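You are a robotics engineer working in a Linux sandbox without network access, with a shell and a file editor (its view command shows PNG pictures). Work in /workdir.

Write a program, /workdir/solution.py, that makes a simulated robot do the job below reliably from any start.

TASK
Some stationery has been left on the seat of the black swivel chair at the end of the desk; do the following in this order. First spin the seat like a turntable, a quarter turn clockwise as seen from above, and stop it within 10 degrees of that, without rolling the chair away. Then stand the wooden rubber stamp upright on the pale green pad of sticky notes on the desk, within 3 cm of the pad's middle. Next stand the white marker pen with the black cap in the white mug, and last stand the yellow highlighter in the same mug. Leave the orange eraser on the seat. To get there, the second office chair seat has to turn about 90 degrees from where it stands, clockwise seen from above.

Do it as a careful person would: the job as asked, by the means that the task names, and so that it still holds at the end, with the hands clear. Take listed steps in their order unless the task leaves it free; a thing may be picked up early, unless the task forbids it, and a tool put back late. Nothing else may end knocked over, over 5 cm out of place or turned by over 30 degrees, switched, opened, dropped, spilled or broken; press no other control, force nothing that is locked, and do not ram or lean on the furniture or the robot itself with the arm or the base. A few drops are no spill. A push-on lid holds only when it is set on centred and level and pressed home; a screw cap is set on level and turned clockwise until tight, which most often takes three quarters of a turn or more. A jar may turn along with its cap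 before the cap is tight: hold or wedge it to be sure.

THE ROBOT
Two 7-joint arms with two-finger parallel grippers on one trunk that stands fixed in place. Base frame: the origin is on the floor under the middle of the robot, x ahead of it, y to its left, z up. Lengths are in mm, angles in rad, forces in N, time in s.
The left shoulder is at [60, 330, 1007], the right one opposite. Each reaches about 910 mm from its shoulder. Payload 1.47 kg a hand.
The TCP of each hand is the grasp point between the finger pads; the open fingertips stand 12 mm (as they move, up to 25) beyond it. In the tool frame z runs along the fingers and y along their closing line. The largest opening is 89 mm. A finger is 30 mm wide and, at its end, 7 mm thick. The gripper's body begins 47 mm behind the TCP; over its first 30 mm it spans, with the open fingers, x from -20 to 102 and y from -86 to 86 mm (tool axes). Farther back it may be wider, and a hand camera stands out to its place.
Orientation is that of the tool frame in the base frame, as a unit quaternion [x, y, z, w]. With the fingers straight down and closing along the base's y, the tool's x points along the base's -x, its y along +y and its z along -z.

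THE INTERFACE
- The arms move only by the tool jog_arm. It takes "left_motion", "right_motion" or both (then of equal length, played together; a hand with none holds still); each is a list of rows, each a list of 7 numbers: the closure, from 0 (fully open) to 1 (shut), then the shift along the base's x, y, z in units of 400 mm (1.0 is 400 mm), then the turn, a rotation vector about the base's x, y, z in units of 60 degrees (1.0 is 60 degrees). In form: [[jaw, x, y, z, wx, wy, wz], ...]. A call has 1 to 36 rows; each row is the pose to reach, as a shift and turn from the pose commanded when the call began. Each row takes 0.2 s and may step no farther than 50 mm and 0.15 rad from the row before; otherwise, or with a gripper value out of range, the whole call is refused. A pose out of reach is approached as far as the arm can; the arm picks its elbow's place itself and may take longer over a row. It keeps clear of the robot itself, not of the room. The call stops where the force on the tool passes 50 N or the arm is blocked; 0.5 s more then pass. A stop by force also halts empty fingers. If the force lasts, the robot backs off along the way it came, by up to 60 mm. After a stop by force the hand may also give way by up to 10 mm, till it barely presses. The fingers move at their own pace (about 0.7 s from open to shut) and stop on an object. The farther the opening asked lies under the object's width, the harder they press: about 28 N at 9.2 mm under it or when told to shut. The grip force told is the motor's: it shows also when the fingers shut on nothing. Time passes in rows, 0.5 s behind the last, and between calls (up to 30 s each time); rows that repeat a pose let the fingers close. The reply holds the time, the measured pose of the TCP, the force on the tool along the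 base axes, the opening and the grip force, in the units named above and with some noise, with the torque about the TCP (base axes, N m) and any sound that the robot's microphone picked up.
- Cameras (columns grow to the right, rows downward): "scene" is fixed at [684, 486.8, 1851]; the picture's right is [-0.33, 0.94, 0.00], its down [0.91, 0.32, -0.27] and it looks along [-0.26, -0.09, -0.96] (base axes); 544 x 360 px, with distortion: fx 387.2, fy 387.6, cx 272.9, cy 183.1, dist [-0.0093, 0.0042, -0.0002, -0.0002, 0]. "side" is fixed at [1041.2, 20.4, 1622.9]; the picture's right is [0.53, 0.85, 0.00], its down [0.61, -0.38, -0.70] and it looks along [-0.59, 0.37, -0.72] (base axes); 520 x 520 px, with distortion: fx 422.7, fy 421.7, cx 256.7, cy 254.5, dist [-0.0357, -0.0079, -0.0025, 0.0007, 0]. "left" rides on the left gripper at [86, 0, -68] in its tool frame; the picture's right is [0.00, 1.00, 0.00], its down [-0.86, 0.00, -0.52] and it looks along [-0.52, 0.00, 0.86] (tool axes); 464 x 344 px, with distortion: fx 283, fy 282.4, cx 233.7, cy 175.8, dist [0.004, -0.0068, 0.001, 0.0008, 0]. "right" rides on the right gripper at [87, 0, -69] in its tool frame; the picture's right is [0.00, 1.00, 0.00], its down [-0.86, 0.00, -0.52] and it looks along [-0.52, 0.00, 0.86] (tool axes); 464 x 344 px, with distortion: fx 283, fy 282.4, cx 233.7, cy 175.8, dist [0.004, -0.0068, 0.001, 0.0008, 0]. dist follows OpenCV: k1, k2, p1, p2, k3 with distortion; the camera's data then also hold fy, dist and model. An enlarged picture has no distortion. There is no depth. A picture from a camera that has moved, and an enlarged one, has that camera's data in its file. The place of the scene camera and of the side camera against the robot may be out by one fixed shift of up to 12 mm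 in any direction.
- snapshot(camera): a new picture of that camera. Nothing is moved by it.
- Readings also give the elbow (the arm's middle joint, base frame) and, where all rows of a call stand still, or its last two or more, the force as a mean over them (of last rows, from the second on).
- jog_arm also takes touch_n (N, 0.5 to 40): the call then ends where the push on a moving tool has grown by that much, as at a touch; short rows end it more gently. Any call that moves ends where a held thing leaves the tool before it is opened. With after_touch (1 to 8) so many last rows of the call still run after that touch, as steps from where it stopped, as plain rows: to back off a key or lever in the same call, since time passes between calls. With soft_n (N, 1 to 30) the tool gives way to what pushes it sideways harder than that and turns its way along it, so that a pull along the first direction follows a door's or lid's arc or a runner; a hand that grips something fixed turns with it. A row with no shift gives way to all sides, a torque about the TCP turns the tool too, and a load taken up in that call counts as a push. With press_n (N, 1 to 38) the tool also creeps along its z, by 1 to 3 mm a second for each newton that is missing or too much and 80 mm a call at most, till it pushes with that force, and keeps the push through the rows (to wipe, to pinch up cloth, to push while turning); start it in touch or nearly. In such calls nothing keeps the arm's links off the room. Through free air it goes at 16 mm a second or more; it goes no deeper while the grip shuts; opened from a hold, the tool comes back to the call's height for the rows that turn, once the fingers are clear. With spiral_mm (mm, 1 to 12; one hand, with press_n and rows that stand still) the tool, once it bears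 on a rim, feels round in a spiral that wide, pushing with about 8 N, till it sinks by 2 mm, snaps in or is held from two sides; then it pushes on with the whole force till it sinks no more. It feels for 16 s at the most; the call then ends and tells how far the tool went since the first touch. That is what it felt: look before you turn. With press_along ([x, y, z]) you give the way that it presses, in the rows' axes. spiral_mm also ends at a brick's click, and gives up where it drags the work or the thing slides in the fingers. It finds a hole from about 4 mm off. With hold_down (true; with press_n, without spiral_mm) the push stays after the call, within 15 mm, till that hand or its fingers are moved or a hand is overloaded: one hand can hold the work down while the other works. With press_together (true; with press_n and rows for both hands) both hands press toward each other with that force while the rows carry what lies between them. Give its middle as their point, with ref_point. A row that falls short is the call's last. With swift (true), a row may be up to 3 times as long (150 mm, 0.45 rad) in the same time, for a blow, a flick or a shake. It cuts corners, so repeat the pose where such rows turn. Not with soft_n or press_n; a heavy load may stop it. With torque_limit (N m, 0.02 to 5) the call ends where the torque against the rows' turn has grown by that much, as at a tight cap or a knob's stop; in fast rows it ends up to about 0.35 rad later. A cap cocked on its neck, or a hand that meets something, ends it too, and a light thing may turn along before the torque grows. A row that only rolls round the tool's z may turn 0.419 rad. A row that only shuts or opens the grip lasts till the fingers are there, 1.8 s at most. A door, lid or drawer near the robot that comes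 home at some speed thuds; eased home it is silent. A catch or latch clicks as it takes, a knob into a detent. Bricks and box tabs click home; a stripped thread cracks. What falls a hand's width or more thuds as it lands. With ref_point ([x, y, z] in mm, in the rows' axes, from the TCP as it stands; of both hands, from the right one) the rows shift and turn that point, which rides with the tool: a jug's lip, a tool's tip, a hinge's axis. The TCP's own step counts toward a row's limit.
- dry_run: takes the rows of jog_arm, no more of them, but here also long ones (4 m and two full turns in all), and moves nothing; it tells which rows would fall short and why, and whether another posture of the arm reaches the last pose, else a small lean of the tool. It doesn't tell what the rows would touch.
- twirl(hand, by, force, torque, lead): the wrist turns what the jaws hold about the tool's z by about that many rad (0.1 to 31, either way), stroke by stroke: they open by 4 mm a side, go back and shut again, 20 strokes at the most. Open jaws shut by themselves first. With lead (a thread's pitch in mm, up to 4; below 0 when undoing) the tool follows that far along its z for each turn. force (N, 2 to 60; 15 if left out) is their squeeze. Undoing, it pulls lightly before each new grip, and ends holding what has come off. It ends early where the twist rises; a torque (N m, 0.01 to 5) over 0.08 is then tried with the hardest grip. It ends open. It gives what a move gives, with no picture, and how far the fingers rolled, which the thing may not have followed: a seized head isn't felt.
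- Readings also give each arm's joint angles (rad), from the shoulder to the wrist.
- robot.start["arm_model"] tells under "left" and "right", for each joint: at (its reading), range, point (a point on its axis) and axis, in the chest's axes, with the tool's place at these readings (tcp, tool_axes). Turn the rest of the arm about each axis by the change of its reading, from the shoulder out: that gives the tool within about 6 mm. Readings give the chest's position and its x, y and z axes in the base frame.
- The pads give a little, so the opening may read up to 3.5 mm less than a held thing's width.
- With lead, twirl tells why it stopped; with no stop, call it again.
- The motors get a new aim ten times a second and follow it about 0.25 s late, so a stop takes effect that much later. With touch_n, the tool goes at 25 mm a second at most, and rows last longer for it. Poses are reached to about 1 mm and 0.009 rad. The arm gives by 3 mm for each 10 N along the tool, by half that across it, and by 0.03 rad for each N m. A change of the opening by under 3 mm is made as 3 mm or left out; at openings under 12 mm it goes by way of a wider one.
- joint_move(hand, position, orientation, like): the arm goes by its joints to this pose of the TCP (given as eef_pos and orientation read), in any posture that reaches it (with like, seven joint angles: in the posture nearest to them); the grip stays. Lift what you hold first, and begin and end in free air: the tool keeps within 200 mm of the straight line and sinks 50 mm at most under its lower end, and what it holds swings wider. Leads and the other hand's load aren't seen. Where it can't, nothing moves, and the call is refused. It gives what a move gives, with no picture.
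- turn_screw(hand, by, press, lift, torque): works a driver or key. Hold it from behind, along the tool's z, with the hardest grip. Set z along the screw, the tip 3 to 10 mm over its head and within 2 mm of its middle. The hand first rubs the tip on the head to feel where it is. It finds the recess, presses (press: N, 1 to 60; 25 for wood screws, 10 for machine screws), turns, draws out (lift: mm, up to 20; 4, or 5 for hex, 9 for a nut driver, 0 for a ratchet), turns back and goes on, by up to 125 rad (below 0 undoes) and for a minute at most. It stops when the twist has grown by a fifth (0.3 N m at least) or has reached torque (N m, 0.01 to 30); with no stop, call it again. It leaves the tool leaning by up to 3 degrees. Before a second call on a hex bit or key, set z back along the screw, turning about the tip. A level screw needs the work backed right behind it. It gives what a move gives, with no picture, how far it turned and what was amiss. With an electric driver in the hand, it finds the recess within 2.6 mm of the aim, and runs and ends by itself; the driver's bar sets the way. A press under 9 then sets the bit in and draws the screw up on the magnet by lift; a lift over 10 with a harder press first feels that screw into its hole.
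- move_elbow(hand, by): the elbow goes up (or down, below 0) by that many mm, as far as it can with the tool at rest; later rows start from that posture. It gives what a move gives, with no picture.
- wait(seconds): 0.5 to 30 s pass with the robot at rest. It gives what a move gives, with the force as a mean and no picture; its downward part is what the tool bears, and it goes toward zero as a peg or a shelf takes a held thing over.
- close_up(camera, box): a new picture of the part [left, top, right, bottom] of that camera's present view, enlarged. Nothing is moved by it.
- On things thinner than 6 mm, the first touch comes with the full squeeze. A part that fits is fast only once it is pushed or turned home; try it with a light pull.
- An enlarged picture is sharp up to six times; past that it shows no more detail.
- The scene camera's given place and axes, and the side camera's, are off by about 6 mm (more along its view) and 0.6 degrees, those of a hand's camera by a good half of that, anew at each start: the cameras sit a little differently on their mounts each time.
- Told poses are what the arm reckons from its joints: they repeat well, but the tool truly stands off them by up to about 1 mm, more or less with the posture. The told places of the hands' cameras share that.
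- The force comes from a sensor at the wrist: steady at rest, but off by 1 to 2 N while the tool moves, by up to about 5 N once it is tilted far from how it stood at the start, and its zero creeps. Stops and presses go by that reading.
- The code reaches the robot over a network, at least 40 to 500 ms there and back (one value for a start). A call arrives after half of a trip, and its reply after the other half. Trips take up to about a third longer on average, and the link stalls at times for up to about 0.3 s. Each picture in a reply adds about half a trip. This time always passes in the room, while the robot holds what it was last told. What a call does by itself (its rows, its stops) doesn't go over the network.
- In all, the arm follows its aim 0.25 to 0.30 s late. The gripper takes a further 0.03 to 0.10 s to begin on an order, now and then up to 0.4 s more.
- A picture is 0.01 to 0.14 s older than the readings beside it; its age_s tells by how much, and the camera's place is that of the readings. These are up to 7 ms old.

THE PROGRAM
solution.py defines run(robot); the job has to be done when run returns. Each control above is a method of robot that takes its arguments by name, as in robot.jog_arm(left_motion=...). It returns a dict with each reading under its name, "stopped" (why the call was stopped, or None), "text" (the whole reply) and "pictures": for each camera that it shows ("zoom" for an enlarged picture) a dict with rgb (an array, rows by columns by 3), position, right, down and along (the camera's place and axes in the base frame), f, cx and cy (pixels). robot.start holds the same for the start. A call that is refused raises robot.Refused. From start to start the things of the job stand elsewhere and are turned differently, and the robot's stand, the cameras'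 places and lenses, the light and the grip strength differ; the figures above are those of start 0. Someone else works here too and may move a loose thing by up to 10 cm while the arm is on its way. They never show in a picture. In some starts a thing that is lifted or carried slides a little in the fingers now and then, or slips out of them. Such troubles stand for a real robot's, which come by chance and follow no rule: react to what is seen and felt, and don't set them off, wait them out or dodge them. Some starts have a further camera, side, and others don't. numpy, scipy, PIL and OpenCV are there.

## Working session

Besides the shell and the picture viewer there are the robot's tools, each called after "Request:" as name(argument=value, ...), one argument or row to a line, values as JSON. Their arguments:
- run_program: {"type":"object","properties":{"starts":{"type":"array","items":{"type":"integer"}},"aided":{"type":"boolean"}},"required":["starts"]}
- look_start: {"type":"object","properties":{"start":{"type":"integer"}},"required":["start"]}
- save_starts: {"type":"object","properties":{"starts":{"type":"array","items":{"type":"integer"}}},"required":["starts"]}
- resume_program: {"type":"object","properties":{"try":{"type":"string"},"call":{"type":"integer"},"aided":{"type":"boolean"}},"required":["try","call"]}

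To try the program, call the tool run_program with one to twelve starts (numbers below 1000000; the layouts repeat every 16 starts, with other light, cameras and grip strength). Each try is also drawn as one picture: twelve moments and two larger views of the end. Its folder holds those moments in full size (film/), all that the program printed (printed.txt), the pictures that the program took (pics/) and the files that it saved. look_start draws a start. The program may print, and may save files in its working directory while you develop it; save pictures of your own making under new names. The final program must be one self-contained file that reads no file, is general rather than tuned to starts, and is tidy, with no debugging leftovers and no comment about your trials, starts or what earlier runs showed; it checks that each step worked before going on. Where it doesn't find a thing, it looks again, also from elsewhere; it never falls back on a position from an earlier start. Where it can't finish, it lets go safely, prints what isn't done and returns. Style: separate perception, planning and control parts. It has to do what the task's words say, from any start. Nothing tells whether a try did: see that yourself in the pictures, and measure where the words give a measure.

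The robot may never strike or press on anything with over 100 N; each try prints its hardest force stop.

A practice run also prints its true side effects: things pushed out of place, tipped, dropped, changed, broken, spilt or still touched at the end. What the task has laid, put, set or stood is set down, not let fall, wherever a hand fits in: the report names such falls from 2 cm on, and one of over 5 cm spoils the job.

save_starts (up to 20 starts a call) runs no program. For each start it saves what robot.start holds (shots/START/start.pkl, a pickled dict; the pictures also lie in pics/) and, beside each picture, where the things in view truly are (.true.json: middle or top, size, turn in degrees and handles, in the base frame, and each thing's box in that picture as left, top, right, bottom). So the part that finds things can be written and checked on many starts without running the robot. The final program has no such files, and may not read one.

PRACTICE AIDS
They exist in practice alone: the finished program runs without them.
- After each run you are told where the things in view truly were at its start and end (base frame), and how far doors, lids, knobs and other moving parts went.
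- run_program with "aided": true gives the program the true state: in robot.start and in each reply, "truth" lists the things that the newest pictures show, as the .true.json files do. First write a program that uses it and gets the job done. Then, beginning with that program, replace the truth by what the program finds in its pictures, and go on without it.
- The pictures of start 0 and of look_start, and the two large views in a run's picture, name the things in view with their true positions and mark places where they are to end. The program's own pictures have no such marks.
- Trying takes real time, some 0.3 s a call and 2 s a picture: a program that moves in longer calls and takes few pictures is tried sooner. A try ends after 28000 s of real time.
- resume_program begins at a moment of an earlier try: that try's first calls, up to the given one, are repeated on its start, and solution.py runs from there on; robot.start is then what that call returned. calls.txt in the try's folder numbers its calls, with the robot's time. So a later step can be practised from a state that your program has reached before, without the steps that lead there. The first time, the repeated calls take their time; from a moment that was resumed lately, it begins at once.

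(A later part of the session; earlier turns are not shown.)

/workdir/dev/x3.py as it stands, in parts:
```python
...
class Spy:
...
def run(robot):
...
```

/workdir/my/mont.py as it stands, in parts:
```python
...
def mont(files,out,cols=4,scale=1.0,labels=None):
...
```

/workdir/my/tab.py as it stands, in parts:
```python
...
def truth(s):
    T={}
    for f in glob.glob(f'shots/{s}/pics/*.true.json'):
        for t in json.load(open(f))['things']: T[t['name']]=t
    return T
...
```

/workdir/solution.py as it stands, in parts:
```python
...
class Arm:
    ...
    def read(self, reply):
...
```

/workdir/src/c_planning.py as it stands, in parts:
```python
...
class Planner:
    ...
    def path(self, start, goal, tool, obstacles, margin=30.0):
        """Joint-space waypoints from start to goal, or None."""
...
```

```bash
cd /workdir; cat src/d_control.py dev/x3.py; cat my/show.py my/mont.py my/tab.py
```

```text
# ======================================================================================
# Control
# ======================================================================================

class Arm:
    """One arm: its latest readings and its ways of moving."""
    ROW_TIME = 0.2

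    def __init__(self, rig, side):
        self.rig, self.side = rig, side
        self.kin = Kinematics(rig.robot.start, side)
        self.closure = 0.0
        self.load = None  # the Thing in the fingers, with its pose in the tool frame
        self.read(rig.robot.start)

    def read(self, reply):
        def value(name):
            return reply[f"{self.side}_{name}"]

        self.pose = Pose(np.array(value("eef_pos"), float), Rotation.from_quat(value("orientation")).as_matrix())
        self.q = np.array(value("joint angles"), float)
        self.force = np.array(reply.get(f"{self.side}_mean force", value("force")), float)
        self.opening = float(value("opening"))

    def tool(self):
        return tool_balls(self.opening, self.load)

    def as_obstacle(self, q=None):
        centres, radii = self.kin.balls(self.q if q is None else q, self.tool())
        return Obstacles(balls=[np.column_stack([centres[0], radii])[radii > low] for low in (0, 30, 55)])

    def _rows(self, poses):
        return [[self.closure, *((pose.p - self.pose.p) / 400).tolist(),
                 *(Rotation.from_matrix(pose.R @ self.pose.R.T).as_rotvec() / (60 * DEG)).tolist()] for pose in poses]

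    def play(self, poses, **options):
        """Run through the poses, one a row. Gives the reason of a stop, or None."""
        for first in range(0, len(poses), 36):
            reply = self.rig.call("jog_arm", **{f"{self.side}_motion": self._rows(poses[first:first + 36])}, **options)
            if reply["stopped"]:
                return reply["stopped"]
        return None

    def can_reach(self, poses):
        reply = self.rig.robot.dry_run(**{f"{self.side}_motion": self._rows(poses)})
        return "short" not in reply["text"]

    def glide(self, goal, speed=150.0, **options):
        """Straight to the goal."""
        rows = int(np.ceil(max(np.linalg.norm(goal.p - self.pose.p) / (speed * self.ROW_TIME),
                               self.pose.angle_to(goal) / 0.1, 1)))
        return self.play([self.pose.toward(goal, k / rows) for k in range(1, rows + 1)], **options)

    def feel(self, goal, force):
        """Slowly toward the goal. True if something was touched on the way."""
        return self.glide(goal, speed=15.0, touch_n=force) is not None

    def set_jaws(self, opening):
        self.closure = float(np.clip(1 - opening / FULL_OPENING, 0, 1))
        self.play([self.pose])

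    def travel(self, waypoints):
        """Along a joint-space path, in steps short enough to keep to it."""
        for waypoint in waypoints:
            origin = self.q
            steps = int(np.ceil(np.max(np.abs(waypoint - origin) / [0.6, 0.6, 0.7, 0.8, 1.0, 1.0, 1.6])))
            for k in range(1, steps + 1):
                q = origin + (waypoint - origin) * k / steps
                pose = self.kin.pose(q)
                try:
                    reply = self.rig.call("joint_move", hand=self.side, position=pose.p.tolist(), like=q.tolist(),
                                          orientation=Rotation.from_matrix(pose.R).as_quat().tolist())
                except self.rig.robot.Refused as refusal:
                    return str(refusal)
                if reply["stopped"]:
                    return reply["stopped"]
        return None


class Rig:
    """The robot: both arms and the cameras."""

    def __init__(self, robot):
        self.robot = robot
        self.arms = [Arm(self, "left"), Arm(self, "right")]
        self.first_views = {name: View(picture) for name, picture in robot.start["pictures"].items()}
        self.first_poses = {arm.side: arm.pose for arm in self.arms}

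    def call(self, name, **arguments):
        reply = getattr(self.robot, name)(**arguments)
        for arm in self.arms:
            arm.read(reply)
        return reply

    def other(self, arm):
        return self.arms[1 - self.arms.index(arm)]

    def snapshot(self, camera):
        return View(self.robot.snapshot(camera=camera)["pictures"][camera])

    def close_up(self, camera, centre, reach):
        """An enlarged picture of what lies within reach of the centre; None if that is out of view."""
        first = self.first_views[camera]
        for arm in self.arms:
            if arm.side == camera:
                centre = (self.first_poses[camera] @ arm.pose.inverse()).apply(centre)
        if not first.shows(centre, border=4):
            return None
        half = max(reach * first.focal[0] / ((centre - first.place) @ first.axes[2]), first.size[0] / 12)
        half = np.minimum(half, first.size / 2)
        middle = np.clip(first.project(centre), half, first.size - half)
        corners = np.concatenate([np.ceil(middle - half), np.floor(middle + half)]).astype(int)
        return View(self.robot.close_up(camera=camera, box=corners.tolist())["pictures"]["zoom"])

import json
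np.set_printoptions(precision=1,suppress=True,linewidth=200)
class Spy:
    def __init__(s,robot):
        s._r=robot; s.start=robot.start; s.Refused=robot.Refused; s.T={t['name']:t for t in robot.start['truth']}; s.n=0; s.tag=''; s.last=robot.start; s.log=open('truth.jsonl','w')
    def __getattr__(s,name):
        def f(**kw):
            r=getattr(s._r,name)(**kw); s.n+=1
            if 'left_eef_pos' in r: s.last=r
            if r['stopped'] and 'as much as was asked' not in r['stopped']: print('   STOP',s.n,name,r['stopped'])
            for k in r:
                if 'sound' in k or 'hear' in k: print('   SOUND',s.n,k,r[k])
            if r['pictures']:
                for t in r['truth']: s.T[t['name']]=t
                s.log.write(json.dumps(dict(n=s.n,tag=s.tag,cam=kw.get('camera'),truth=r['truth'],state={k:v for k,v in s.last.items() if k.endswith(('eef_pos','orientation','opening','angles'))}))+'\n'); s.log.flush()
            return r
        return f
def thing_of(t):
    n=t['name']; c=np.array(t['centre']); yaw=t['yaw']*DEG; sup=SEAT_TOP if c[2]<700 else DESK_TOP
    if n==STAMP:
        if t['tilt']>20: raise Trouble('stamp lying %s'%t)
        return Thing(n,Pose(at_height(c,sup),turn(UP,yaw)),sup)
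    a=heading(yaw); return Thing(n,Pose(at_height(c,sup+RADIUS[n])-a*LENGTH[n]/2,frame(a,UP)),sup)
def brief(t): return {k:v for k,v in t.items() if k in('centre','yaw','tilt','foot_top_z','size')}
def run(robot):
    robot=Spy(robot); rig=Rig(robot); L,Rt=rig.arms; T=robot.T
    trunk=trunk_obstacles([a.kin.shoulder for a in rig.arms]); PL={a:Planner(a.kin,trunk) for a in rig.arms}
    def snap(tag,cam): robot.tag=tag; return rig.snapshot(cam)
    def zoom(tag,cam,c,r): robot.tag=tag; return rig.close_up(cam,np.array(c,float),r)
    C='second office chair seat'; pv=T[C]['pivot']
    chair=lambda: chair_pose(pv[0],pv[1],(T[C]['now']-90)*DEG)
    desk=lambda sunk: Obstacles([box([pv[0]-270,-2000,700],[2000,pv[1]-380,750-sunk])],[(pv[0]+275,pv[1]-654,0,120,750,955)])
    mug=lambda: at_height(np.array(T['mug']['centre'])-19*heading(T['mug']['yaw']*DEG),MUG_FLOOR)
    pad=lambda: at_height(T['sticky notes']['centre'],PAD_TOP)
    def obst(sunk=0,skip=None):
        balls=[thing_of(T[n]).balls() for n in (STAMP,MARKER,HIGHLIGHTER) if n!=skip and T[n]['tilt']<10]
        if 'eraser' in T: balls.append(np.array([[*(np.array(T['eraser']['centre'])+k*heading(T['eraser']['yaw']*DEG)),12] for k in (-20,0,20)]))
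        return chair_obstacles(chair(),sunk)+desk(sunk)+mug_obstacles(mug(),sunk)+Obstacles(balls=balls)
    def go(arm,ways,skip=None):
        for w in sorted(ways[:40],key=lambda w:w.cost+PL[arm].travel_cost(arm.q,w.q))[:8]:
            path=PL[arm].path(arm.q,w.q,arm.tool(),obst(0,skip)+rig.other(arm).as_obstacle())
            if path is None: print('   no path'); continue
            why=arm.travel(path)
            if why is None: return w
            print('   travel',why)
            if arm.load and arm.opening<6: raise Trouble('lost on the way')
        raise Trouble('no way')
    def view(arm,target,toward,dist,extra=Obstacles()):
        return go(arm,plan_views(PL[arm],target,toward,dist,arm.tool(),obst()+extra))
    for cam in rig.first_views: zoom('chair0',cam,[pv[0],pv[1],520],450)
    while abs(T[C]['now'])>4:
        c=chair(); P=plan_turns(PL[L],c,-T[C]['now']*DEG,desk(0)+Rt.as_obstacle())
        P=[p for p in P if p[1]==P[0][1]]; w=go(L,[p[0] for p in P]); made=P[0][1]
        snap('armrest','left')
        L.glide(w.goal,60); L.set_jaws(0)
        n=int(abs(made)/(12*DEG))+1
        for k in range(n):
            rad=unit(at_height(L.pose.p-c.p,0)); rel=np.clip(L.force@rad/10,-2,2)*rad
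            L.play([L.pose.turned(UP,made/n*s,c.p).shifted(rel*s) for s in np.linspace(0,1,8)[1:]])
        print('turn force',L.force,L.opening); L.set_jaws(89); L.glide(L.pose.shifted(-110*L.pose.R[:,2]),100)
        snap('chair1','scene'); print('seat',T[C]['now'])
    for name in (STAMP,MARKER,HIGHLIGHTER):
      for attempt in range(4):
        try:
            snap('any','scene')
            th=thing_of(T[name]); 
            arm=L
            if th.support==DESK_TOP and np.linalg.norm((mug()-L.kin.shoulder)[:2])>860: arm=Rt
            other=rig.other(arm); arm.set_jaws(89)
            if th.support==SEAT_TOP:
                c=chair(); view(L,at_height(c.p,SEAT_TOP),heading(azimuth(c.p-L.kin.shoulder))*.3-UP,520)
                snap('survey','left'); zoom('survey','left',at_height(c.p,SEAT_TOP),290)
            else:
                view(arm,th.middle,heading(azimuth(th.middle-arm.kin.shoulder))*.3-UP,400); snap('desk_survey',arm.side)
            th=thing_of(T[name]); G=plan_grasps(PL[arm],th,obst(12,name)); best={}
            for g,w in G: best.setdefault(g.slant,(g,w))
            lean=0 if name==STAMP else 11*DEG; rise=60 if name==STAMP else 125
            def spots(b):
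                if name==STAMP: return [(pad(),0)]
                if name==MARKER: return [(mug(),0)]
                return [(mug()-4*heading(b)+s*16*heading(b+np.pi/2),0) for s in (1,)]
            opts=[]
            for sl,(g,w) in best.items():
                S=plan_standing(PL[arm],g.load(th),spots,lean,rise,obst(12,name))
                opts.append((w.cost+(S[0][1].cost if S else 99),sl,S))
            cost,sl,S=min(opts,key=lambda o:o[0]); relay=not S
            if relay:
                spot=np.array([380,-200,0.]); toward=heading(azimuth(spot-other.kin.shoulder))-UP; view(other,at_height(spot,750),toward,450)
            else:
                (b,spot),w=S[0]; side=1 if other is Rt else -1
                view(other,spot+(40 if name==STAMP else 110)*UP,heading(b+side*np.pi/2)-.8*UP,400,arm.as_obstacle(w.q))
                snap('target',other.side); zoom('target',other.side,spot+50*UP,150)
            arm.set_jaws(GRASP_OPENING[name])
            GG=[(g,w) for g,w in G if g.slant==sl]; w=go(arm,[w for g,w in GG],name); g=[g for g,ww in GG if ww is w][0]
            snap('hover',arm.side); zoom('hover',arm.side,th.middle,100)
            th2=thing_of(T[name]); d=np.linalg.norm(th2.middle-th.middle); print(name,'slant',sl,g,'moved',d)
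            if d>8: raise Trouble('moved')
            goal=g.pose(th2); back=unit(w.hover.p-w.goal.p)
            arm.glide(goal.shifted(30*back),100); snap('near',arm.side); d=np.linalg.norm(thing_of(T[name]).middle-th2.middle)
            if d>5: arm.glide(w.hover); raise Trouble('moved late %s'%d)
            arm.glide(goal.shifted(8*back),60)
            t=arm.feel(goal,4); arm.set_jaws(0); print('   touched',t,'grip',arm.opening,arm.pose.p-goal.p,arm.force)
            if arm.opening<8: arm.set_jaws(40); arm.glide(w.hover); raise Trouble('empty')
            arm.load=g.load(th2)
            def held(tag):
                print('   ',tag,'n',robot.n,'open',arm.opening,'off',arm.pose.R.T@(np.array(T[name]['centre'])-arm.pose.apply(arm.load.middle)),brief(T[name]))
            snap('gripped',arm.side); held('gripped')
            why=arm.glide(w.hover,80); snap('lifted',arm.side); held('lifted')
            if why or arm.opening<8: raise Trouble('lost in lift')
            if relay:
                goals=[]
                for yaw in range(0,360,30):
                    R=turn(UP,yaw*DEG)@goal.R; goals.append(Pose(at_height(spot,goal.p[2]-SEAT_TOP+DESK_TOP)-at_height(R@arm.load.middle,0),R))
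                w=go(arm,PL[arm].approaches(goals,[80*UP]*len(goals),tool_balls(40),obst(12,name)),name)
                arm.glide(w.goal.shifted(10*UP),60); print('   relay touch',arm.feel(w.goal.shifted(-5*UP),3),arm.pose.p-w.goal.p); arm.set_jaws(40); arm.load=None; arm.glide(w.hover)
                snap('relay',arm.side); print('   relayed',brief(T[name])); view(arm,mug()+100*UP,heading(-1.6)-.8*UP,450); continue
            for k in range(3):
                m0=spots(0)[0][0]
                S=plan_standing(PL[arm],arm.load,spots,lean,rise,obst(12,name)+other.as_obstacle()); w=go(arm,[w for _,w in S],name)
                snap('over',arm.side); snap('over',other.side); zoom('over',other.side,m0+(50 if name==STAMP else 140)*UP,160); held('over')
                d=np.linalg.norm(spots(0)[0][0]-m0)
                if d<5: break
                print('   target moved',d)
            arm.glide(w.goal.shifted((20 if name==STAMP else 70)*UP),60); snap('low',other.side); held('low'); print('   target off',spots(0)[0][0]-m0)
            t=arm.feel(w.goal.shifted(-12*UP),3); snap('down',other.side); held('down'); print('   touch',t,arm.pose.p-w.goal.p,arm.force)
            arm.set_jaws(RELEASE_OPENING[name]); arm.load=None
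            away=unit(UP-arm.pose.R[:,2]) if name==STAMP else unit(.6*UP-at_height(arm.pose.R[:,2],0))
            arm.glide(arm.pose.shifted(50*away),50); arm.glide(arm.pose.shifted(70*UP),100)
            snap('placed',arm.side); zoom('placed',other.side,m0+60*UP,120); print('   placed',brief(T[name]),np.array(T[name]['centre'])-(pad() if name==STAMP else mug()),'seat',T[C]['now'])
            break
        except Trouble as e:
            print('TROUBLE',e); arm.load=None; robot.wait(seconds=1); snap('trouble','scene'); snap('trouble',arm.side); print('   ',brief(T[name]))
import sys,json,glob; sys.path.insert(0,'/workdir/my')
from mont import mont
def entries(run):
    out=[]
    for l in open(run+'/truth.jsonl'):
        e=json.loads(l); f=glob.glob(f"{run}/pics/{e['n']:03d}_*.png")
        e['file']=f[0] if f else None; out.append(e)
    return out
if __name__=='__main__':
    E=[e for r in sys.argv[1].split(',') for e in entries(r) if e['tag'] in sys.argv[2].split(',') and e['file']]
    if len(sys.argv)>5: E=eval('E['+sys.argv[5]+']')
    mont([e['file'] for e in E],'/workdir/my/m1.png',int(sys.argv[3]),float(sys.argv[4]),[f"{e['n']} {e['tag']} {e['cam']}" for e in E])
import sys,cv2,numpy as np
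def mont(files,out,cols=4,scale=1.0,labels=None):
    ims=[cv2.imread(f) if isinstance(f,str) else f for f in files]
    ims=[cv2.resize(i,None,fx=scale,fy=scale,interpolation=cv2.INTER_AREA if scale<1 else cv2.INTER_CUBIC) if i is not None else np.zeros((10,10,3),np.uint8) for i in ims]
    h=max(i.shape[0] for i in ims);w=max(i.shape[1] for i in ims)
    rows=(len(ims)+cols-1)//cols
    M=np.zeros((rows*h,cols*w,3),np.uint8)
    for k,i in enumerate(ims):
        r,c=divmod(k,cols)
        M[r*h:r*h+i.shape[0],c*w:c*w+i.shape[1]]=i
        l=labels[k] if labels else (files[k][-28:] if isinstance(files[k],str) else str(k))
        cv2.putText(M,l,(c*w+3,r*h+14),0,0.45,(0,255,255),1)
    cv2.imwrite(out,M)
if __name__=='__main__':
    mont(sys.argv[4:],sys.argv[1],int(sys.argv[2]),float(sys.argv[3]))
import json,glob,pickle,sys,numpy as np
def truth(s):
    T={}
    for f in glob.glob(f'shots/{s}/pics/*.true.json'):
        for t in json.load(open(f))['things']: T[t['name']]=t
    return T
if __name__=='__main__':
  for s in sys.argv[1:]:
    T=truth(s); d=pickle.load(open(f'shots/{s}/start.pkl','rb'))
    print('==',s,list(d['pictures']),'L',d['left_eef_pos'],d['left_orientation'],'R',d['right_eef_pos'],'chest',d['chest position'],d['chest axes'][0], 'sh',d['arm_model']['left']['point'][0])
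    print('   LJ',d['left_joint angles'],'scene',d['pictures']['scene']['position'],d['pictures']['scene']['f'],d['pictures']['left']['f'],d['pictures']['left']['rgb'].shape)
    for n in sorted(T):
        t=T[n]
        print('   ',n[:14],{k:v for k,v in t.items() if k not in('name','box','moves','axis','shut_open')})
```

```bash
cd /workdir; ls runs/006_start0 runs/006_start0/pics | head -120; head -c 1500 runs/006_start0/truth.jsonl; echo; cat runs/006_start0/printed.txt | head -60; cat dev/t4.py dev/rect.py dev/base.py
```

```text
runs/006_start0:
calls.txt
film
film.png
pics
printed.txt
solution.py
truth.jsonl

runs/006_start0/pics:
000_left.json
000_left.png
000_right.json
000_right.png
000_scene.json
000_scene.png
000_side.json
000_side.png
001_zoom.json
001_zoom.png
002_zoom.json
002_zoom.png
003_zoom.json
003_zoom.png
004_zoom.json
004_zoom.png
009_left.json
009_left.png
026_scene.json
026_scene.png
027_scene.json
027_scene.png
033_left.json
033_left.png
034_zoom.json
034_zoom.png
040_right.json
040_right.png
041_zoom.json
041_zoom.png
045_left.json
045_left.png
046_zoom.json
046_zoom.png
049_left.json
049_left.png
053_left.json
053_left.png
056_left.json
056_left.png
061_left.json
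061_left.png
062_right.json
062_right.png
063_zoom.json
063_zoom.png
065_right.json
065_right.png
067_right.json
067_right.png
072_left.json
072_left.png
073_zoom.json
073_zoom.png
074_scene.json
074_scene.png
079_left.json
079_left.png
080_zoom.json
080_zoom.png
083_right.json
083_right.png
084_zoom.json
084_zoom.png
089_left.json
089_left.png
090_zoom.json
090_zoom.png
093_left.json
093_left.png
097_left.json
097_left.png
100_left.json
100_left.png
106_left.json
106_left.png
107_right.json
107_right.png
108_zoom.json
108_zoom.png
110_right.json
110_right.png
113_right.json
113_right.png
117_left.json
117_left.png
118_zoom.json
118_zoom.png
119_scene.json
119_scene.png
123_left.json
123_left.png
124_zoom.json
124_zoom.png
127_right.json
127_right.png
128_zoom.json
128_zoom.png
132_left.json
132_left.png
133_zoom.json
133_zoom.png
136_left.json
136_left.png
140_left.json
140_left.png
142_left.json
142_left.png
147_left.json
147_left.png
{"n": 1, "tag": "chair0", "cam": "scene", "truth": [{"name": "second office chair seat", "centre": [500.0, 550.0, 591.0], "handles": [[500.0, 709.0, 1009.0]], "moves": "turns", "axis": [0.0, 0.0, 1.0], "pivot": [500.0, 450.0, 360.0], "now": 90.0, "shut_open": [0.0, 90.0]}, {"name": "rubber stamp", "centre": [663.0, 439.0, 505.0], "size": [62.0, 32.0, 78.0], "yaw": -90.0, "tilt": 0, "foot_top_z": [466.0, 544.0], "handles": [[663.0, 439.0, 527.0]]}, {"name": "sticky notes", "centre": [463.0, 28.0, 755.0], "size": [76.0, 76.0, 10.0], "yaw": 25.0, "tilt": 0, "foot_top_z": [750.0, 760.0]}, {"name": "marker pen", "centre": [356.0, 414.0, 475.0], "size": [135.0, 20.0, 18.0], "yaw": -136.0, "tilt": 0, "foot_top_z": [466.0, 484.0]}, {"name": "mug", "centre": [626.0, 23.0, 797.0], "size": [116.0, 78.0, 95.0], "yaw": -27.0, "tilt": 0, "foot_top_z":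 [750.0, 845.0], "handles": [[674.0, -2.0, 805.0]]}, {"name": "highlighter", "centre": [375.0, 262.0, 474.0], "size": [122.0, 17.0, 17.0], "yaw": -118.0, "tilt": 0, "foot_top_z": [466.0, 483.0]}], "state": {"left_eef_pos": [444.8, 489.0, 1201.0], "left_orientation": [0.001, 1.0, 0.0, -0.001], "left_opening": 88.8, "left_joint angles": [-0.614, -0.112, 0.201, 1.48, 0.023, 1.772, 2.728], "right_eef_pos": [318.6, 31.3, 1176.9], "right_orientation": [0.0, 1.0, 0.0, 0.0], "right_opening": 88.8, "right_joint angles": [0.864, -0.045, 0.082, 1.485, 0.003, 1.702, -2.196]}}
{"n": 2, "tag": "chair0", "cam": "right", "truth": [{"name": "second office chai
turn force [-0.3  1.9 -0.9] 60.1
seat 0.3
rubber stamp slant 20 Grasp(flipped=False, slant=20, closing=2.443460952792061, roll=0.0) moved 0.0
   touched False grip 31.2 [-0.4 -0.5 -0.8] [-0.4  0.4 -0.7]
    gripped n 44 open 31.2 off [-0.3  0.  -1. ] {'centre': [490.0, 287.0, 505.0], 'size': [62.0, 32.0, 78.0], 'yaw': -180.0, 'tilt': 0, 'foot_top_z': [466.0, 544.0]}
    lifted n 46 open 30.4 off [ 0.3 -2.1 -1.4] {'centre': [505.0, 302.0, 625.0], 'size': [62.0, 32.0, 78.0], 'yaw': -179.0, 'tilt': 5, 'foot_top_z': [584.0, 667.0]}
    over n 52 open 30.4 off [ 1.8 -4.5 -1.9] {'centre': [467.0, 31.0, 861.0], 'size': [62.0, 32.0, 78.0], 'yaw': -85.0, 'tilt': 11, 'foot_top_z': [817.0, 906.0]}
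    low n 54 open 30.4 off [ 1.8 -5.  -1.7] {'centre': [466.0, 31.0, 822.0], 'size': [62.0, 32.0, 78.0], 'yaw': -85.0, 'tilt': 11, 'foot_top_z': [778.0, 866.0]}
   target off [0. 0. 0.]
    down n 56 open 30.4 off [ 1.7 -4.3 -2.6] {'centre': [467.0, 31.0, 804.0], 'size': [62.0, 32.0, 78.0], 'yaw': -85.0, 'tilt': 11, 'foot_top_z': [759.0, 848.0]}
   touch True [ 0.9 -0.   2. ] [-0.6 -0.5  0.6]
   placed {'centre': [469.0, 30.0, 799.0], 'size': [62.0, 32.0, 78.0], 'yaw': -85.0, 'tilt': 0, 'foot_top_z': [760.0, 838.0]} [ 6.  2. 39.] seat 0.3
marker pen slant 80 Grasp(flipped=True, slant=80, closing=0.0, roll=0.0) moved 0.0
   touched False grip 16.8 [ 1.  -0.6 -0.4] [ 0. -0. -0.]
    gripped n 82 open 16.8 off [-0.6 -1.9 -0.4] {'centre': [465.0, 595.0, 475.0], 'size': [135.0, 20.0, 18.0], 'yaw': 135.0, 'tilt': 1, 'foot_top_z': [466.0, 484.0]}
    lifted n 84 open 16.8 off [-0.9 -1.4 -0. ] {'centre': [470.0, 588.0, 595.0], 'size': [135.0, 20.0, 18.0], 'yaw': 134.0, 'tilt': 3, 'foot_top_z': [582.0, 607.0]}
    over n 91 open 16.8 off [ 0.4 -1.7  0.4] {'centre': [623.0, 30.0, 950.0], 'size': [135.0, 20.0, 18.0], 'yaw': 169.0, 'tilt': 82, 'foot_top_z': [881.0, 1018.0]}
    low n 93 open 16.8 off [-0.1 -2.2  0.6] {'centre': [622.0, 31.0, 893.0], 'size': [135.0, 20.0, 18.0], 'yaw': 166.0, 'tilt': 82, 'foot_top_z': [825.0, 961.0]}
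   target off [0. 0. 0.]
    down n 95 open 16.8 off [ 0.4 -1.5  0.6] {'centre': [623.0, 30.0, 825.0], 'size': [135.0, 20.0, 18.0], 'yaw': 167.0, 'tilt': 82, 'foot_top_z': [757.0, 893.0]}
   touch True [0.3 0.1 0.5] [-1.  -1.1  0.3]
   placed {'centre': [630.0, 28.0, 824.0], 'size': [135.0, 20.0, 18.0], 'yaw': 165.0, 'tilt': 75, 'foot_top_z': [756.0, 892.0]} [20.9 -3.6 66. ] seat 0.3
highlighter slant 80 Grasp(flipped=True, slant=80, closing=0.0, roll=0.0) moved 0.0
   touched False grip 15.6 [-0.5  0.5  0.5] [-0.  -0.1  0.5]
    gripped n 120 open 15.6 off [ 1.3 -1.4  0.8] {'centre': [312.0, 575.0, 474.0], 'size': [122.0, 17.0, 17.0], 'yaw': 153.0, 'tilt': 1, 'foot_top_z': [466.0, 483.0]}
    lifted n 122 open 15.6 off [ 1.3 -1.   0.5] {'centre': [322.0, 569.0, 593.0], 'size': [122.0, 17.0, 17.0], 'yaw': 153.0, 'tilt': 1, 'foot_top_z': [584.0, 602.0]}
    over n 128 open 15.6 off [ 3.  -0.8  4.2] {'centre': [625.0, 45.0, 944.0], 'size': [122.0, 17.0, 17.0], 'yaw': 167.0, 'tilt': 82, 'foot_top_z': [882.0, 1005.0]}
    low n 130 open 15.6 off [ 2.6 -0.7  4.6] {'centre': [625.0, 46.0, 889.0], 'size': [122.0, 17.0, 17.0], 'yaw': 170.0, 'tilt': 82, 'foot_top_z': [827.0, 951.0]}
   target off [0. 0. 0.]
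    down n 132 open 15.6 off [ 2.  -0.7  4.7] {'centre': [626.0, 45.0, 818.0], 'size': [122.0, 17.0, 17.0], 'yaw': 168.0, 'tilt': 82, 'foot_top_z': [757.0, 880.0]}
   touch True [ 0.7 -0.3 -0.1] [-0.9 -0.7  0.8]
   placed {'centre': [631.0, 35.0, 817.0], 'size': [122.0, 17.0, 17.0], 'yaw': 138.0, 'tilt': 75, 'foot_top_z': [756.0, 879.0]} [21.9  3.4 59. ] seat 0.3
from rect import *
import sys,os; sys.path.insert(0,'../my'); os.chdir('..')
from tab import truth
from scipy.optimize import minimize
from scipy.ndimage import map_coordinates
V=[]
for st in range(16):
    pv=np.array(truth(st)['second office chair seat']['pivot']); d=pickle.load(open(f'shots/{st}/start.pkl','rb'))
    for c in ('left','right','scene','side'):
        v=View(d['pictures'][c]); g=cv2.GaussianBlur(np.log(v.rgb.astype(np.float32).mean(2)+5),(0,0),1.0)
        V.append((v,pv*[1,1,0],g,c))
def slab(x0,x1,y0,y1,zt,zb,cam):
    pts=[];nrm=[]
    t=np.linspace(.12,.88,14)
    for (a,b,n) in (((x0,y0),(x1,y0),(0,-1)),((x1,y0),(x1,y1),(1,0)),((x1,y1),(x0,y1),(0,1)),((x0,y1),(x0,y0),(-1,0))):
        p=np.array(a)+t[:,None]*(np.array(b)-a); facing=np.dot(cam[:2]-p[0],n)>0
        pts.append(np.c_[p,np.full(len(t),zb if facing else zt)]); nrm.append(np.tile([*n,0],(len(t),1)))
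    return np.concatenate(pts),np.concatenate(nrm)
def score(fn,par):
    s=0
    for v,o,g,c in V:
        P,N=fn(par,v.pos-o); a=v.project(P+o); b=v.project(P+o+N); n=unit(b-a)
        f=lambda u: map_coordinates(g,[u[:,1],u[:,0]],order=1,mode='nearest')
        s+=np.clip(f(a+n)-f(a-n),-.3,.5).mean()
    return -s/len(V)
seat=lambda p,cam: slab(-p[0],p[0],p[1],p[2],p[3],p[4],cam)
def arms(p,cam):
    a=slab(p[0],p[1],p[2],p[3],p[4],p[5],cam); b=slab(-p[1],-p[0],p[2],p[3],p[4],p[5],cam); return np.r_[a[0],b[0]],np.r_[a[1],b[1]]
for fn,p0 in ((seat,[225,-220,198,460,430]),(arms,[252,308,-127,97,662,645])):
    p0=np.array(p0,float)
    r=minimize(lambda p:score(fn,p),p0,method='Nelder-Mead',options=dict(initial_simplex=np.r_[[p0],p0+5*np.eye(len(p0))],xatol=.2,fatol=1e-5,maxfev=400)); print(r.x.round(1),r.fun)
from base import *
import sys; sys.path.insert(0,'/workdir/my')
from mont import mont
def rect(v,o,a,b,ra,rb,s=1.0,grid=50,gain=1.0):
    A=np.arange(ra[0],ra[1],1/s);B=np.arange(rb[0],rb[1],1/s)
    P=np.array(o,float)+A[None,:,None]*np.array(a,float)+B[:,None,None]*np.array(b,float)
    uv=v.project(P).astype(np.float32)
    im=cv2.remap(v.rgb,uv[...,0],uv[...,1],cv2.INTER_CUBIC)[...,::-1]
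    im=np.clip(im*gain,0,255).astype(np.uint8).copy(); ov=im.copy()
    for g in range(int(np.ceil(ra[0]/grid))*grid,ra[1],grid):
        x=int(round((g-ra[0])*s)); cv2.line(ov,(x,0),(x,9999),(0,255,0),1); cv2.putText(im,str(g),(x+1,im.shape[0]-4),0,.33,(0,255,255),1)
    for g in range(int(np.ceil(rb[0]/grid))*grid,rb[1],grid):
        y=int(round((g-rb[0])*s)); cv2.line(ov,(0,y),(9999,y),(0,255,0),1); cv2.putText(im,str(g),(1,y-2),0,.33,(0,255,255),1)
    return cv2.addWeighted(im,.8,ov,.2,0)
def tri(obs):
    A=np.zeros((3,3));b=np.zeros(3)
    for v,uv in obs:
        d=v.rays(uv);M=np.eye(3)-np.outer(d,d);A+=M;b+=M@v.pos
    P=np.linalg.solve(A,b); return P,[float(np.linalg.norm(np.cross(P-v.pos,v.rays(uv))).round(1)) for v,uv in obs]
import numpy as np, cv2, json, pickle
from scipy.spatial.transform import Rotation as Rot
UP=np.array([0,0,1.])
def unit(v):
    v=np.asarray(v,float); return v/np.linalg.norm(v,axis=-1,keepdims=True)
def rz(a): return Rot.from_rotvec([0,0,a]).as_matrix()
def frame(z,xhint):
    z=unit(z); x=unit(np.asarray(xhint,float)-np.dot(xhint,z)*z); return np.column_stack([x,np.cross(z,x),z])
DOWN=np.diag([-1.,1,-1])
class View:
    def __init__(s,p):
        s.rgb=np.asarray(p['rgb']); s.pos=np.array(p['position'],float)
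        s.R=np.array([p['right'],p['down'],p['along']],float)
        s.K=np.array([[p['f'],0,p['cx']],[0,p.get('fy',p['f']),p['cy']],[0,0,1.]])
        if p.get('dist') is not None and np.any(p['dist']):
            s.rgb=cv2.undistort(s.rgb,s.K,np.array(p['dist'],float))
    def project(s,P):
        c=(np.asarray(P,float)-s.pos)@s.R.T
        return c[...,:2]/c[...,2:]*[s.K[0,0],s.K[1,1]]+s.K[:2,2]
    def rays(s,uv):
        uv=np.asarray(uv,float); n=(uv-s.K[:2,2])/[s.K[0,0],s.K[1,1]]
        return unit(np.concatenate([n,np.ones(n.shape[:-1]+(1,))],-1)@s.R)
    def on_plane(s,uv,z):
        d=s.rays(uv); return s.pos+d*((z-s.pos[2])/d[...,2:])
def load(path):
    p=json.load(open(path[:-4]+'.json')); p['rgb']=cv2.imread(path)[...,::-1].copy(); return View(p)
def skew(a): return np.array([[0,-a[2],a[1]],[a[2],0,-a[0]],[-a[1],a[0],0]])
class Kin:
    def __init__(s,start,side):
        m=start['arm_model'][side]; C=np.array(start['chest axes']).T; c=np.array(start['chest position'])
        s.q0=np.array(m['at']); s.lim=np.array(m['range']); s.P=np.array(m['point'])@C.T+c; s.A=unit(np.array(m['axis'])@C.T)
        s.p0=C@np.array(m['tcp'])+c; s.R0=Rot.from_matrix(C@np.array(m['tool_axes']).T).as_matrix()
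        s.K=np.array([skew(a) for a in s.A]); s.K2=s.K@s.K
    def fk(s,q):
        q=np.atleast_2d(q); n=len(q); d=q-s.q0
        R=np.tile(np.eye(3),(n,1,1)); t=np.zeros((n,3)); P=np.empty((n,7,3)); A=np.empty((n,7,3))
        for j in range(7):
            P[:,j]=R@s.P[j]+t; A[:,j]=R@s.A[j]
            R=R@(np.eye(3)+np.sin(d[:,j])[:,None,None]*s.K[j]+(1-np.cos(d[:,j]))[:,None,None]*s.K2[j])
            t=P[:,j]-R@s.P[j]
        return R@s.p0+t,R@s.R0,P,A
    def ik(s,p,R,q,iters=60,margin=0.05):
        q=np.array(np.atleast_2d(q),float)
        for i in range(iters):
            pc,Rc,P,A=s.fk(q)
            e=np.concatenate([(p-pc)/300,Rot.from_matrix(R@Rc.transpose(0,2,1)).as_rotvec()],1)
            if np.abs(e).max()<1e-4: break
            J=np.concatenate([np.cross(A,pc[:,None]-P)/300,A],2).transpose(0,2,1)
            dq=(J.transpose(0,2,1)@np.linalg.solve(J@J.transpose(0,2,1)+1e-3*np.eye(6),e[...,None]))[...,0]
            dq*=np.minimum(1,0.4/(np.abs(dq).max(1,keepdims=True)+1e-9))
            q=np.clip(q+dq,s.lim[:,0]+margin,s.lim[:,1]-margin)
        return q,np.abs(e).max(1)<3e-3
class Arm:
    def __init__(s,robot,side):
        s.robot=robot; s.side=side; s.closure=0; s.update(robot.start); s.kin=Kin(robot.start,side)
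    def update(s,r):
        k=s.side+'_'; s.r=r
        s.p=np.array(r[k+'eef_pos']); s.R=Rot.from_quat(r[k+'orientation']).as_matrix(); s.q=np.array(r[k+'joint angles'])
        s.f=np.array(r.get(k+'mean force',r[k+'force'])); s.opening=r[k+'opening']; s.grip=r[k+'grasp_force']
    def rows(s,poses):
        return [[s.closure,*((p-s.p)/400),*(Rot.from_matrix(R@s.R.T).as_rotvec()/(np.pi/3))] for p,R in poses]
    def play(s,poses,**kw):
        for i in range(0,len(poses),36):
            r=s.robot.jog_arm(**{s.side+'_motion':np.array(s.rows(poses[i:i+36])).tolist()},**kw); s.update(r)
            if r['stopped']: print('stopped',r['stopped']); break
        return r
    def line(s,p,R=None,step=40,astep=0.12):
        p=np.array(p,float); R=s.R if R is None else R
        w=Rot.from_matrix(R@s.R.T).as_rotvec()
        n=int(max(1,np.ceil(np.linalg.norm(p-s.p)/step),np.ceil(np.linalg.norm(w)/astep)))
        return [(s.p+(p-s.p)*k/n,Rot.from_rotvec(w*k/n).as_matrix()@s.R) for k in range(1,n+1)]
    def move(s,p,R=None,step=40,astep=0.12,**kw):
        L=s.line(p,R,step,astep); res=None
        while L:
            res=s.play(L[:18],**kw); L=L[18:]
            if res['stopped']: break
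        return res
    def jaw(s,opening):
        s.closure=float(np.clip(1-opening/89,0,1)); return s.play([(s.p,s.R)])
    def show(s,tag=''):
        print(tag,'t',s.r['time'],'p',s.p,'q',s.q,'f',s.f,'tq',s.r[s.side+'_wrist_torque'],'open',s.opening,s.grip,s.r['stopped'])
def zoom_on(robot,cam,P,half_mm):
    v=View(robot.snapshot(camera=cam)['pictures'][cam]); u=v.project(P); h=half_mm*v.K[0,0]/np.linalg.norm(np.array(P)-v.pos)
    H,W=v.rgb.shape[:2]
    box=[max(0,u[0]-h),max(0,u[1]-h*.75),min(W,u[0]+h),min(H,u[1]+h*.75)]
    return robot.close_up(camera=cam,box=[int(b) for b in box])
```

```bash
cd /workdir; cat > my/show.py <<'EOF'
import sys,json,glob; sys.path.insert(0,'/workdir/my')
from mont import mont
def entries(run):
    E=[json.loads(l) for l in open(run+'/truth.jsonl')]
    F=sorted(f for f in glob.glob(run+'/pics/*.png') if not f.split('/')[-1].startswith('000_'))
    for e,f in zip(E,F): e['file']=f; e['run']=run
    return [e for e in E if 'file' in e]
if __name__=='__main__':
    E=[e for r in sys.argv[1].split(',') for e in entries(r) if e['tag'] in sys.argv[2].split(',')]
    if len(sys.argv)>5: E=eval('E['+sys.argv[5]+']')
    mont([e['file'] for e in E],'/workdir/my/m1.png',int(sys.argv[3]),float(sys.argv[4]),[f"{e['run'][-7:]} {e['file'][-12:-4]} {e['tag']} {e['cam']}" for e in E])
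EOF
python3 my/show.py runs/006_start0 survey,target 4 0.7; head -30 runs/006_start0/calls.txt; cat runs/006_start0/pics/034_zoom.json
```

```text
1 0.1 s close_up
2 0.3 s close_up
3 0.5 s close_up
4 0.8 s close_up
5 4.7 s joint_move
6 6.5 s joint_move
7 8.0 s joint_move
8 8.2 s snapshot
9 10.9 s jog_arm
10 12.7 s jog_arm
11 14.8 s jog_arm
12 16.8 s jog_arm
13 18.9 s jog_arm
14 21.1 s jog_arm
15 23.3 s jog_arm
16 26.2 s jog_arm
17 28.2 s jog_arm
18 30.3 s jog_arm
19 32.3 s jog_arm
20 34.2 s jog_arm
21 34.4 s snapshot
22 34.6 s snapshot
23 35.6 s jog_arm
24 38.1 s joint_move
25 39.9 s joint_move
26 41.6 s joint_move
27 41.7 s snapshot
28 42.0 s close_up
29 45.6 s joint_move
30 48.2 s joint_move
{"position": [385.1, 353.5, 965.3], "right": [-0.647, 0.7625, -0.0014], "down": [0.7066, 0.6002, 0.3747], "along": [0.2866, 0.2414, -0.9271], "f": 310.5, "cx": 231.3, "cy": 193.9, "age_s": 0.044}
```

View /workdir/my/m1.png

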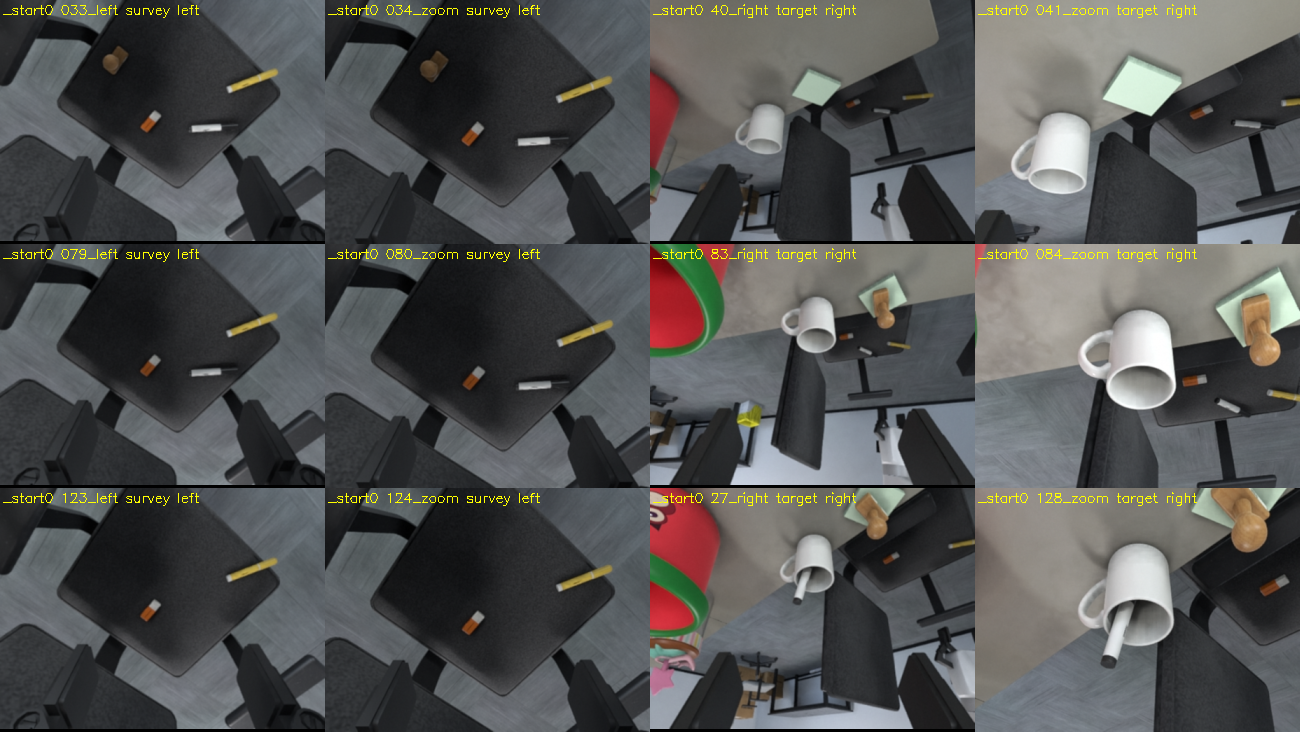

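```bash
cd /workdir; python3 my/show.py runs/006_start0 hover,near,gripped,lifted 5 0.7; cp my/m1.png my/m2.png;  python3 my/show.py runs/006_start4 over,low,down,placed 7 0.55
```

```text
(no output)
```

View /workdir/my/m2.png

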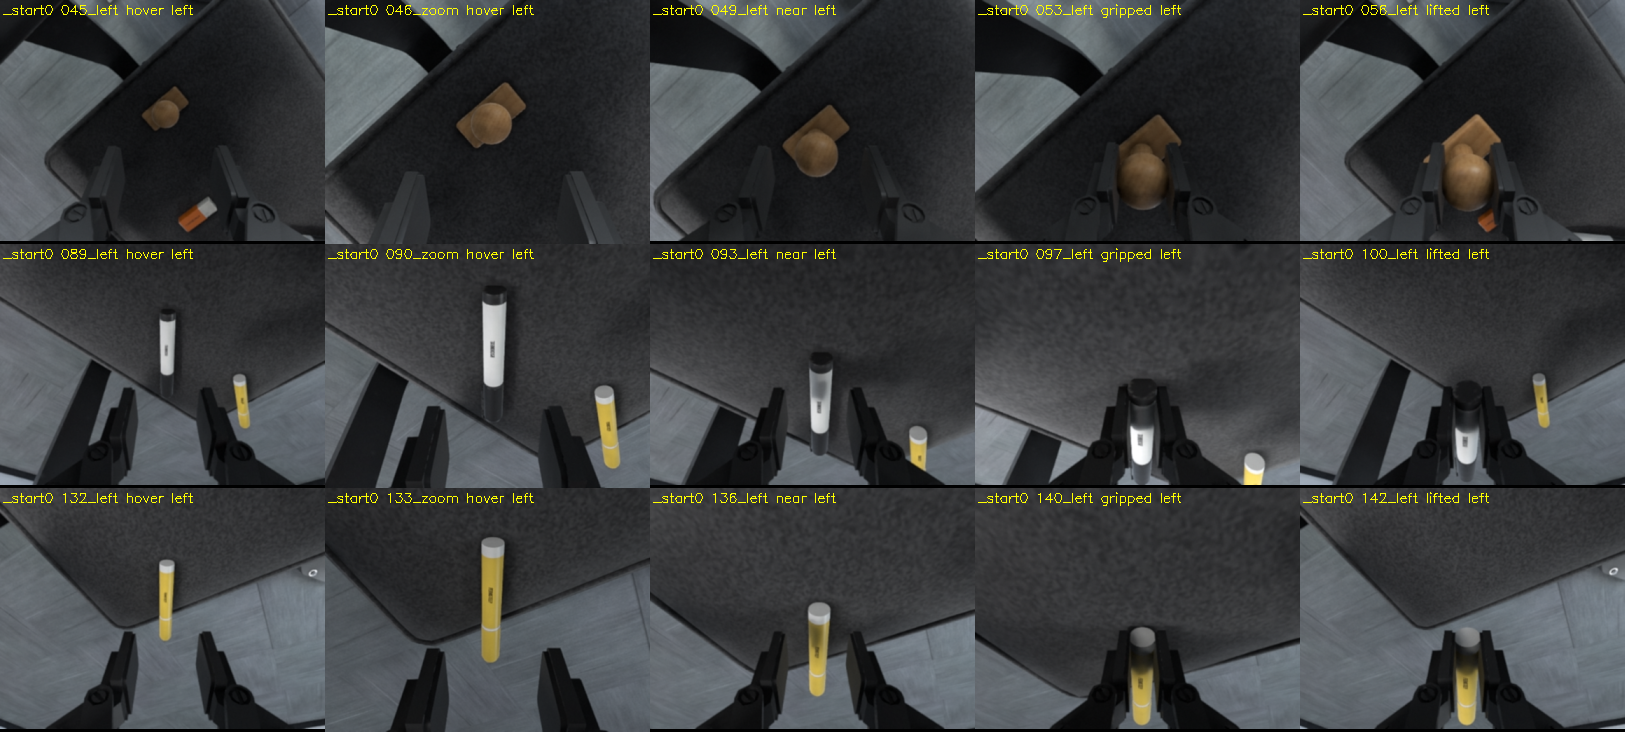

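View /workdir/my/m1.png

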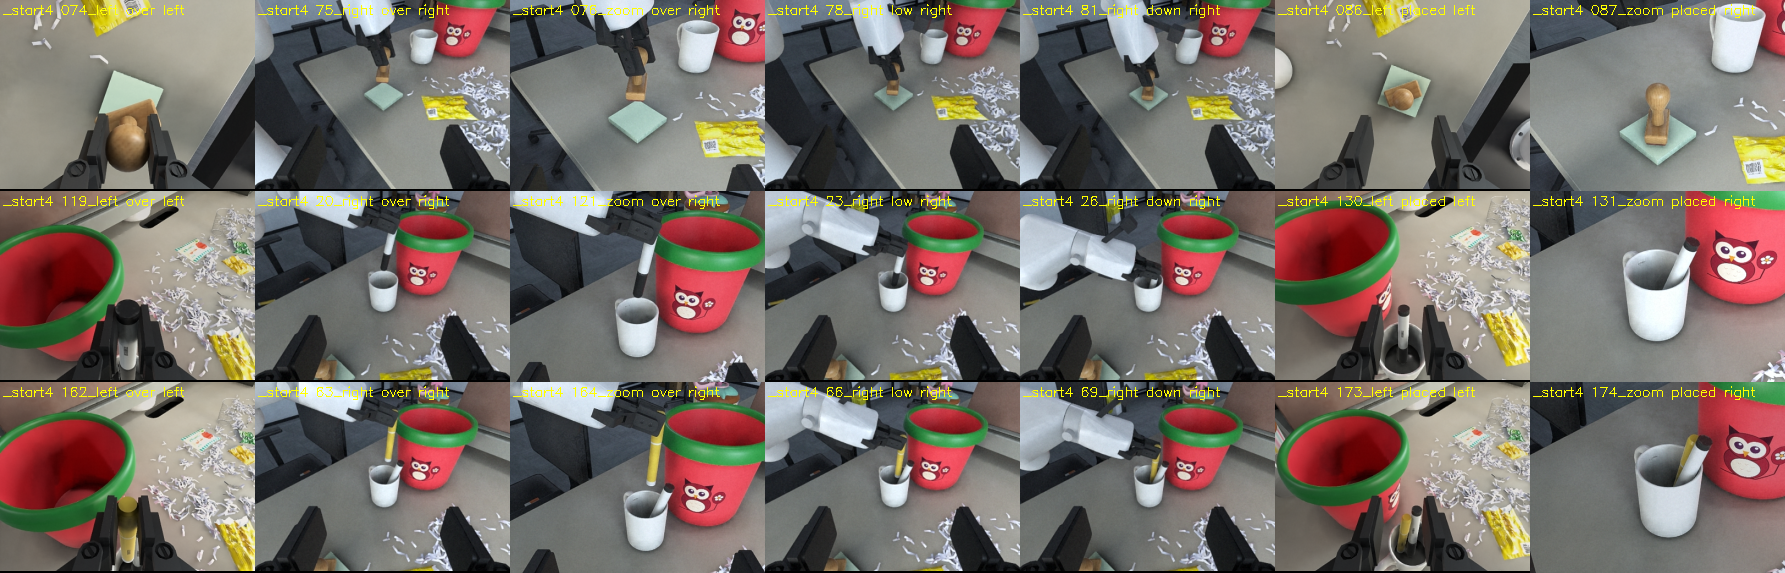

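```bash
cd /workdir; python3 - <<'EOF'
s=open('dev/x3.py').read()
s=s.replace("class Spy:","LOG=open('log.txt','w')\ndef print(*a): LOG.write(' '.join(str(x) for x in a)+'\\n'); LOG.flush()\nclass Spy:")
s=s.replace("def run(robot):\n    robot=Spy(robot);","def run(robot):\n    try: run2(robot)\n    except Exception:\n        import traceback; print(traceback.format_exc())\ndef run2(robot):\n    robot=Spy(robot);")
open('dev/x3.py','w').write(s)
EOF
cat src/[a-d]_*.py dev/x3.py > solution.py; python3 -c "import ast;ast.parse(open('solution.py').read())"
```

```text
(no output)
```

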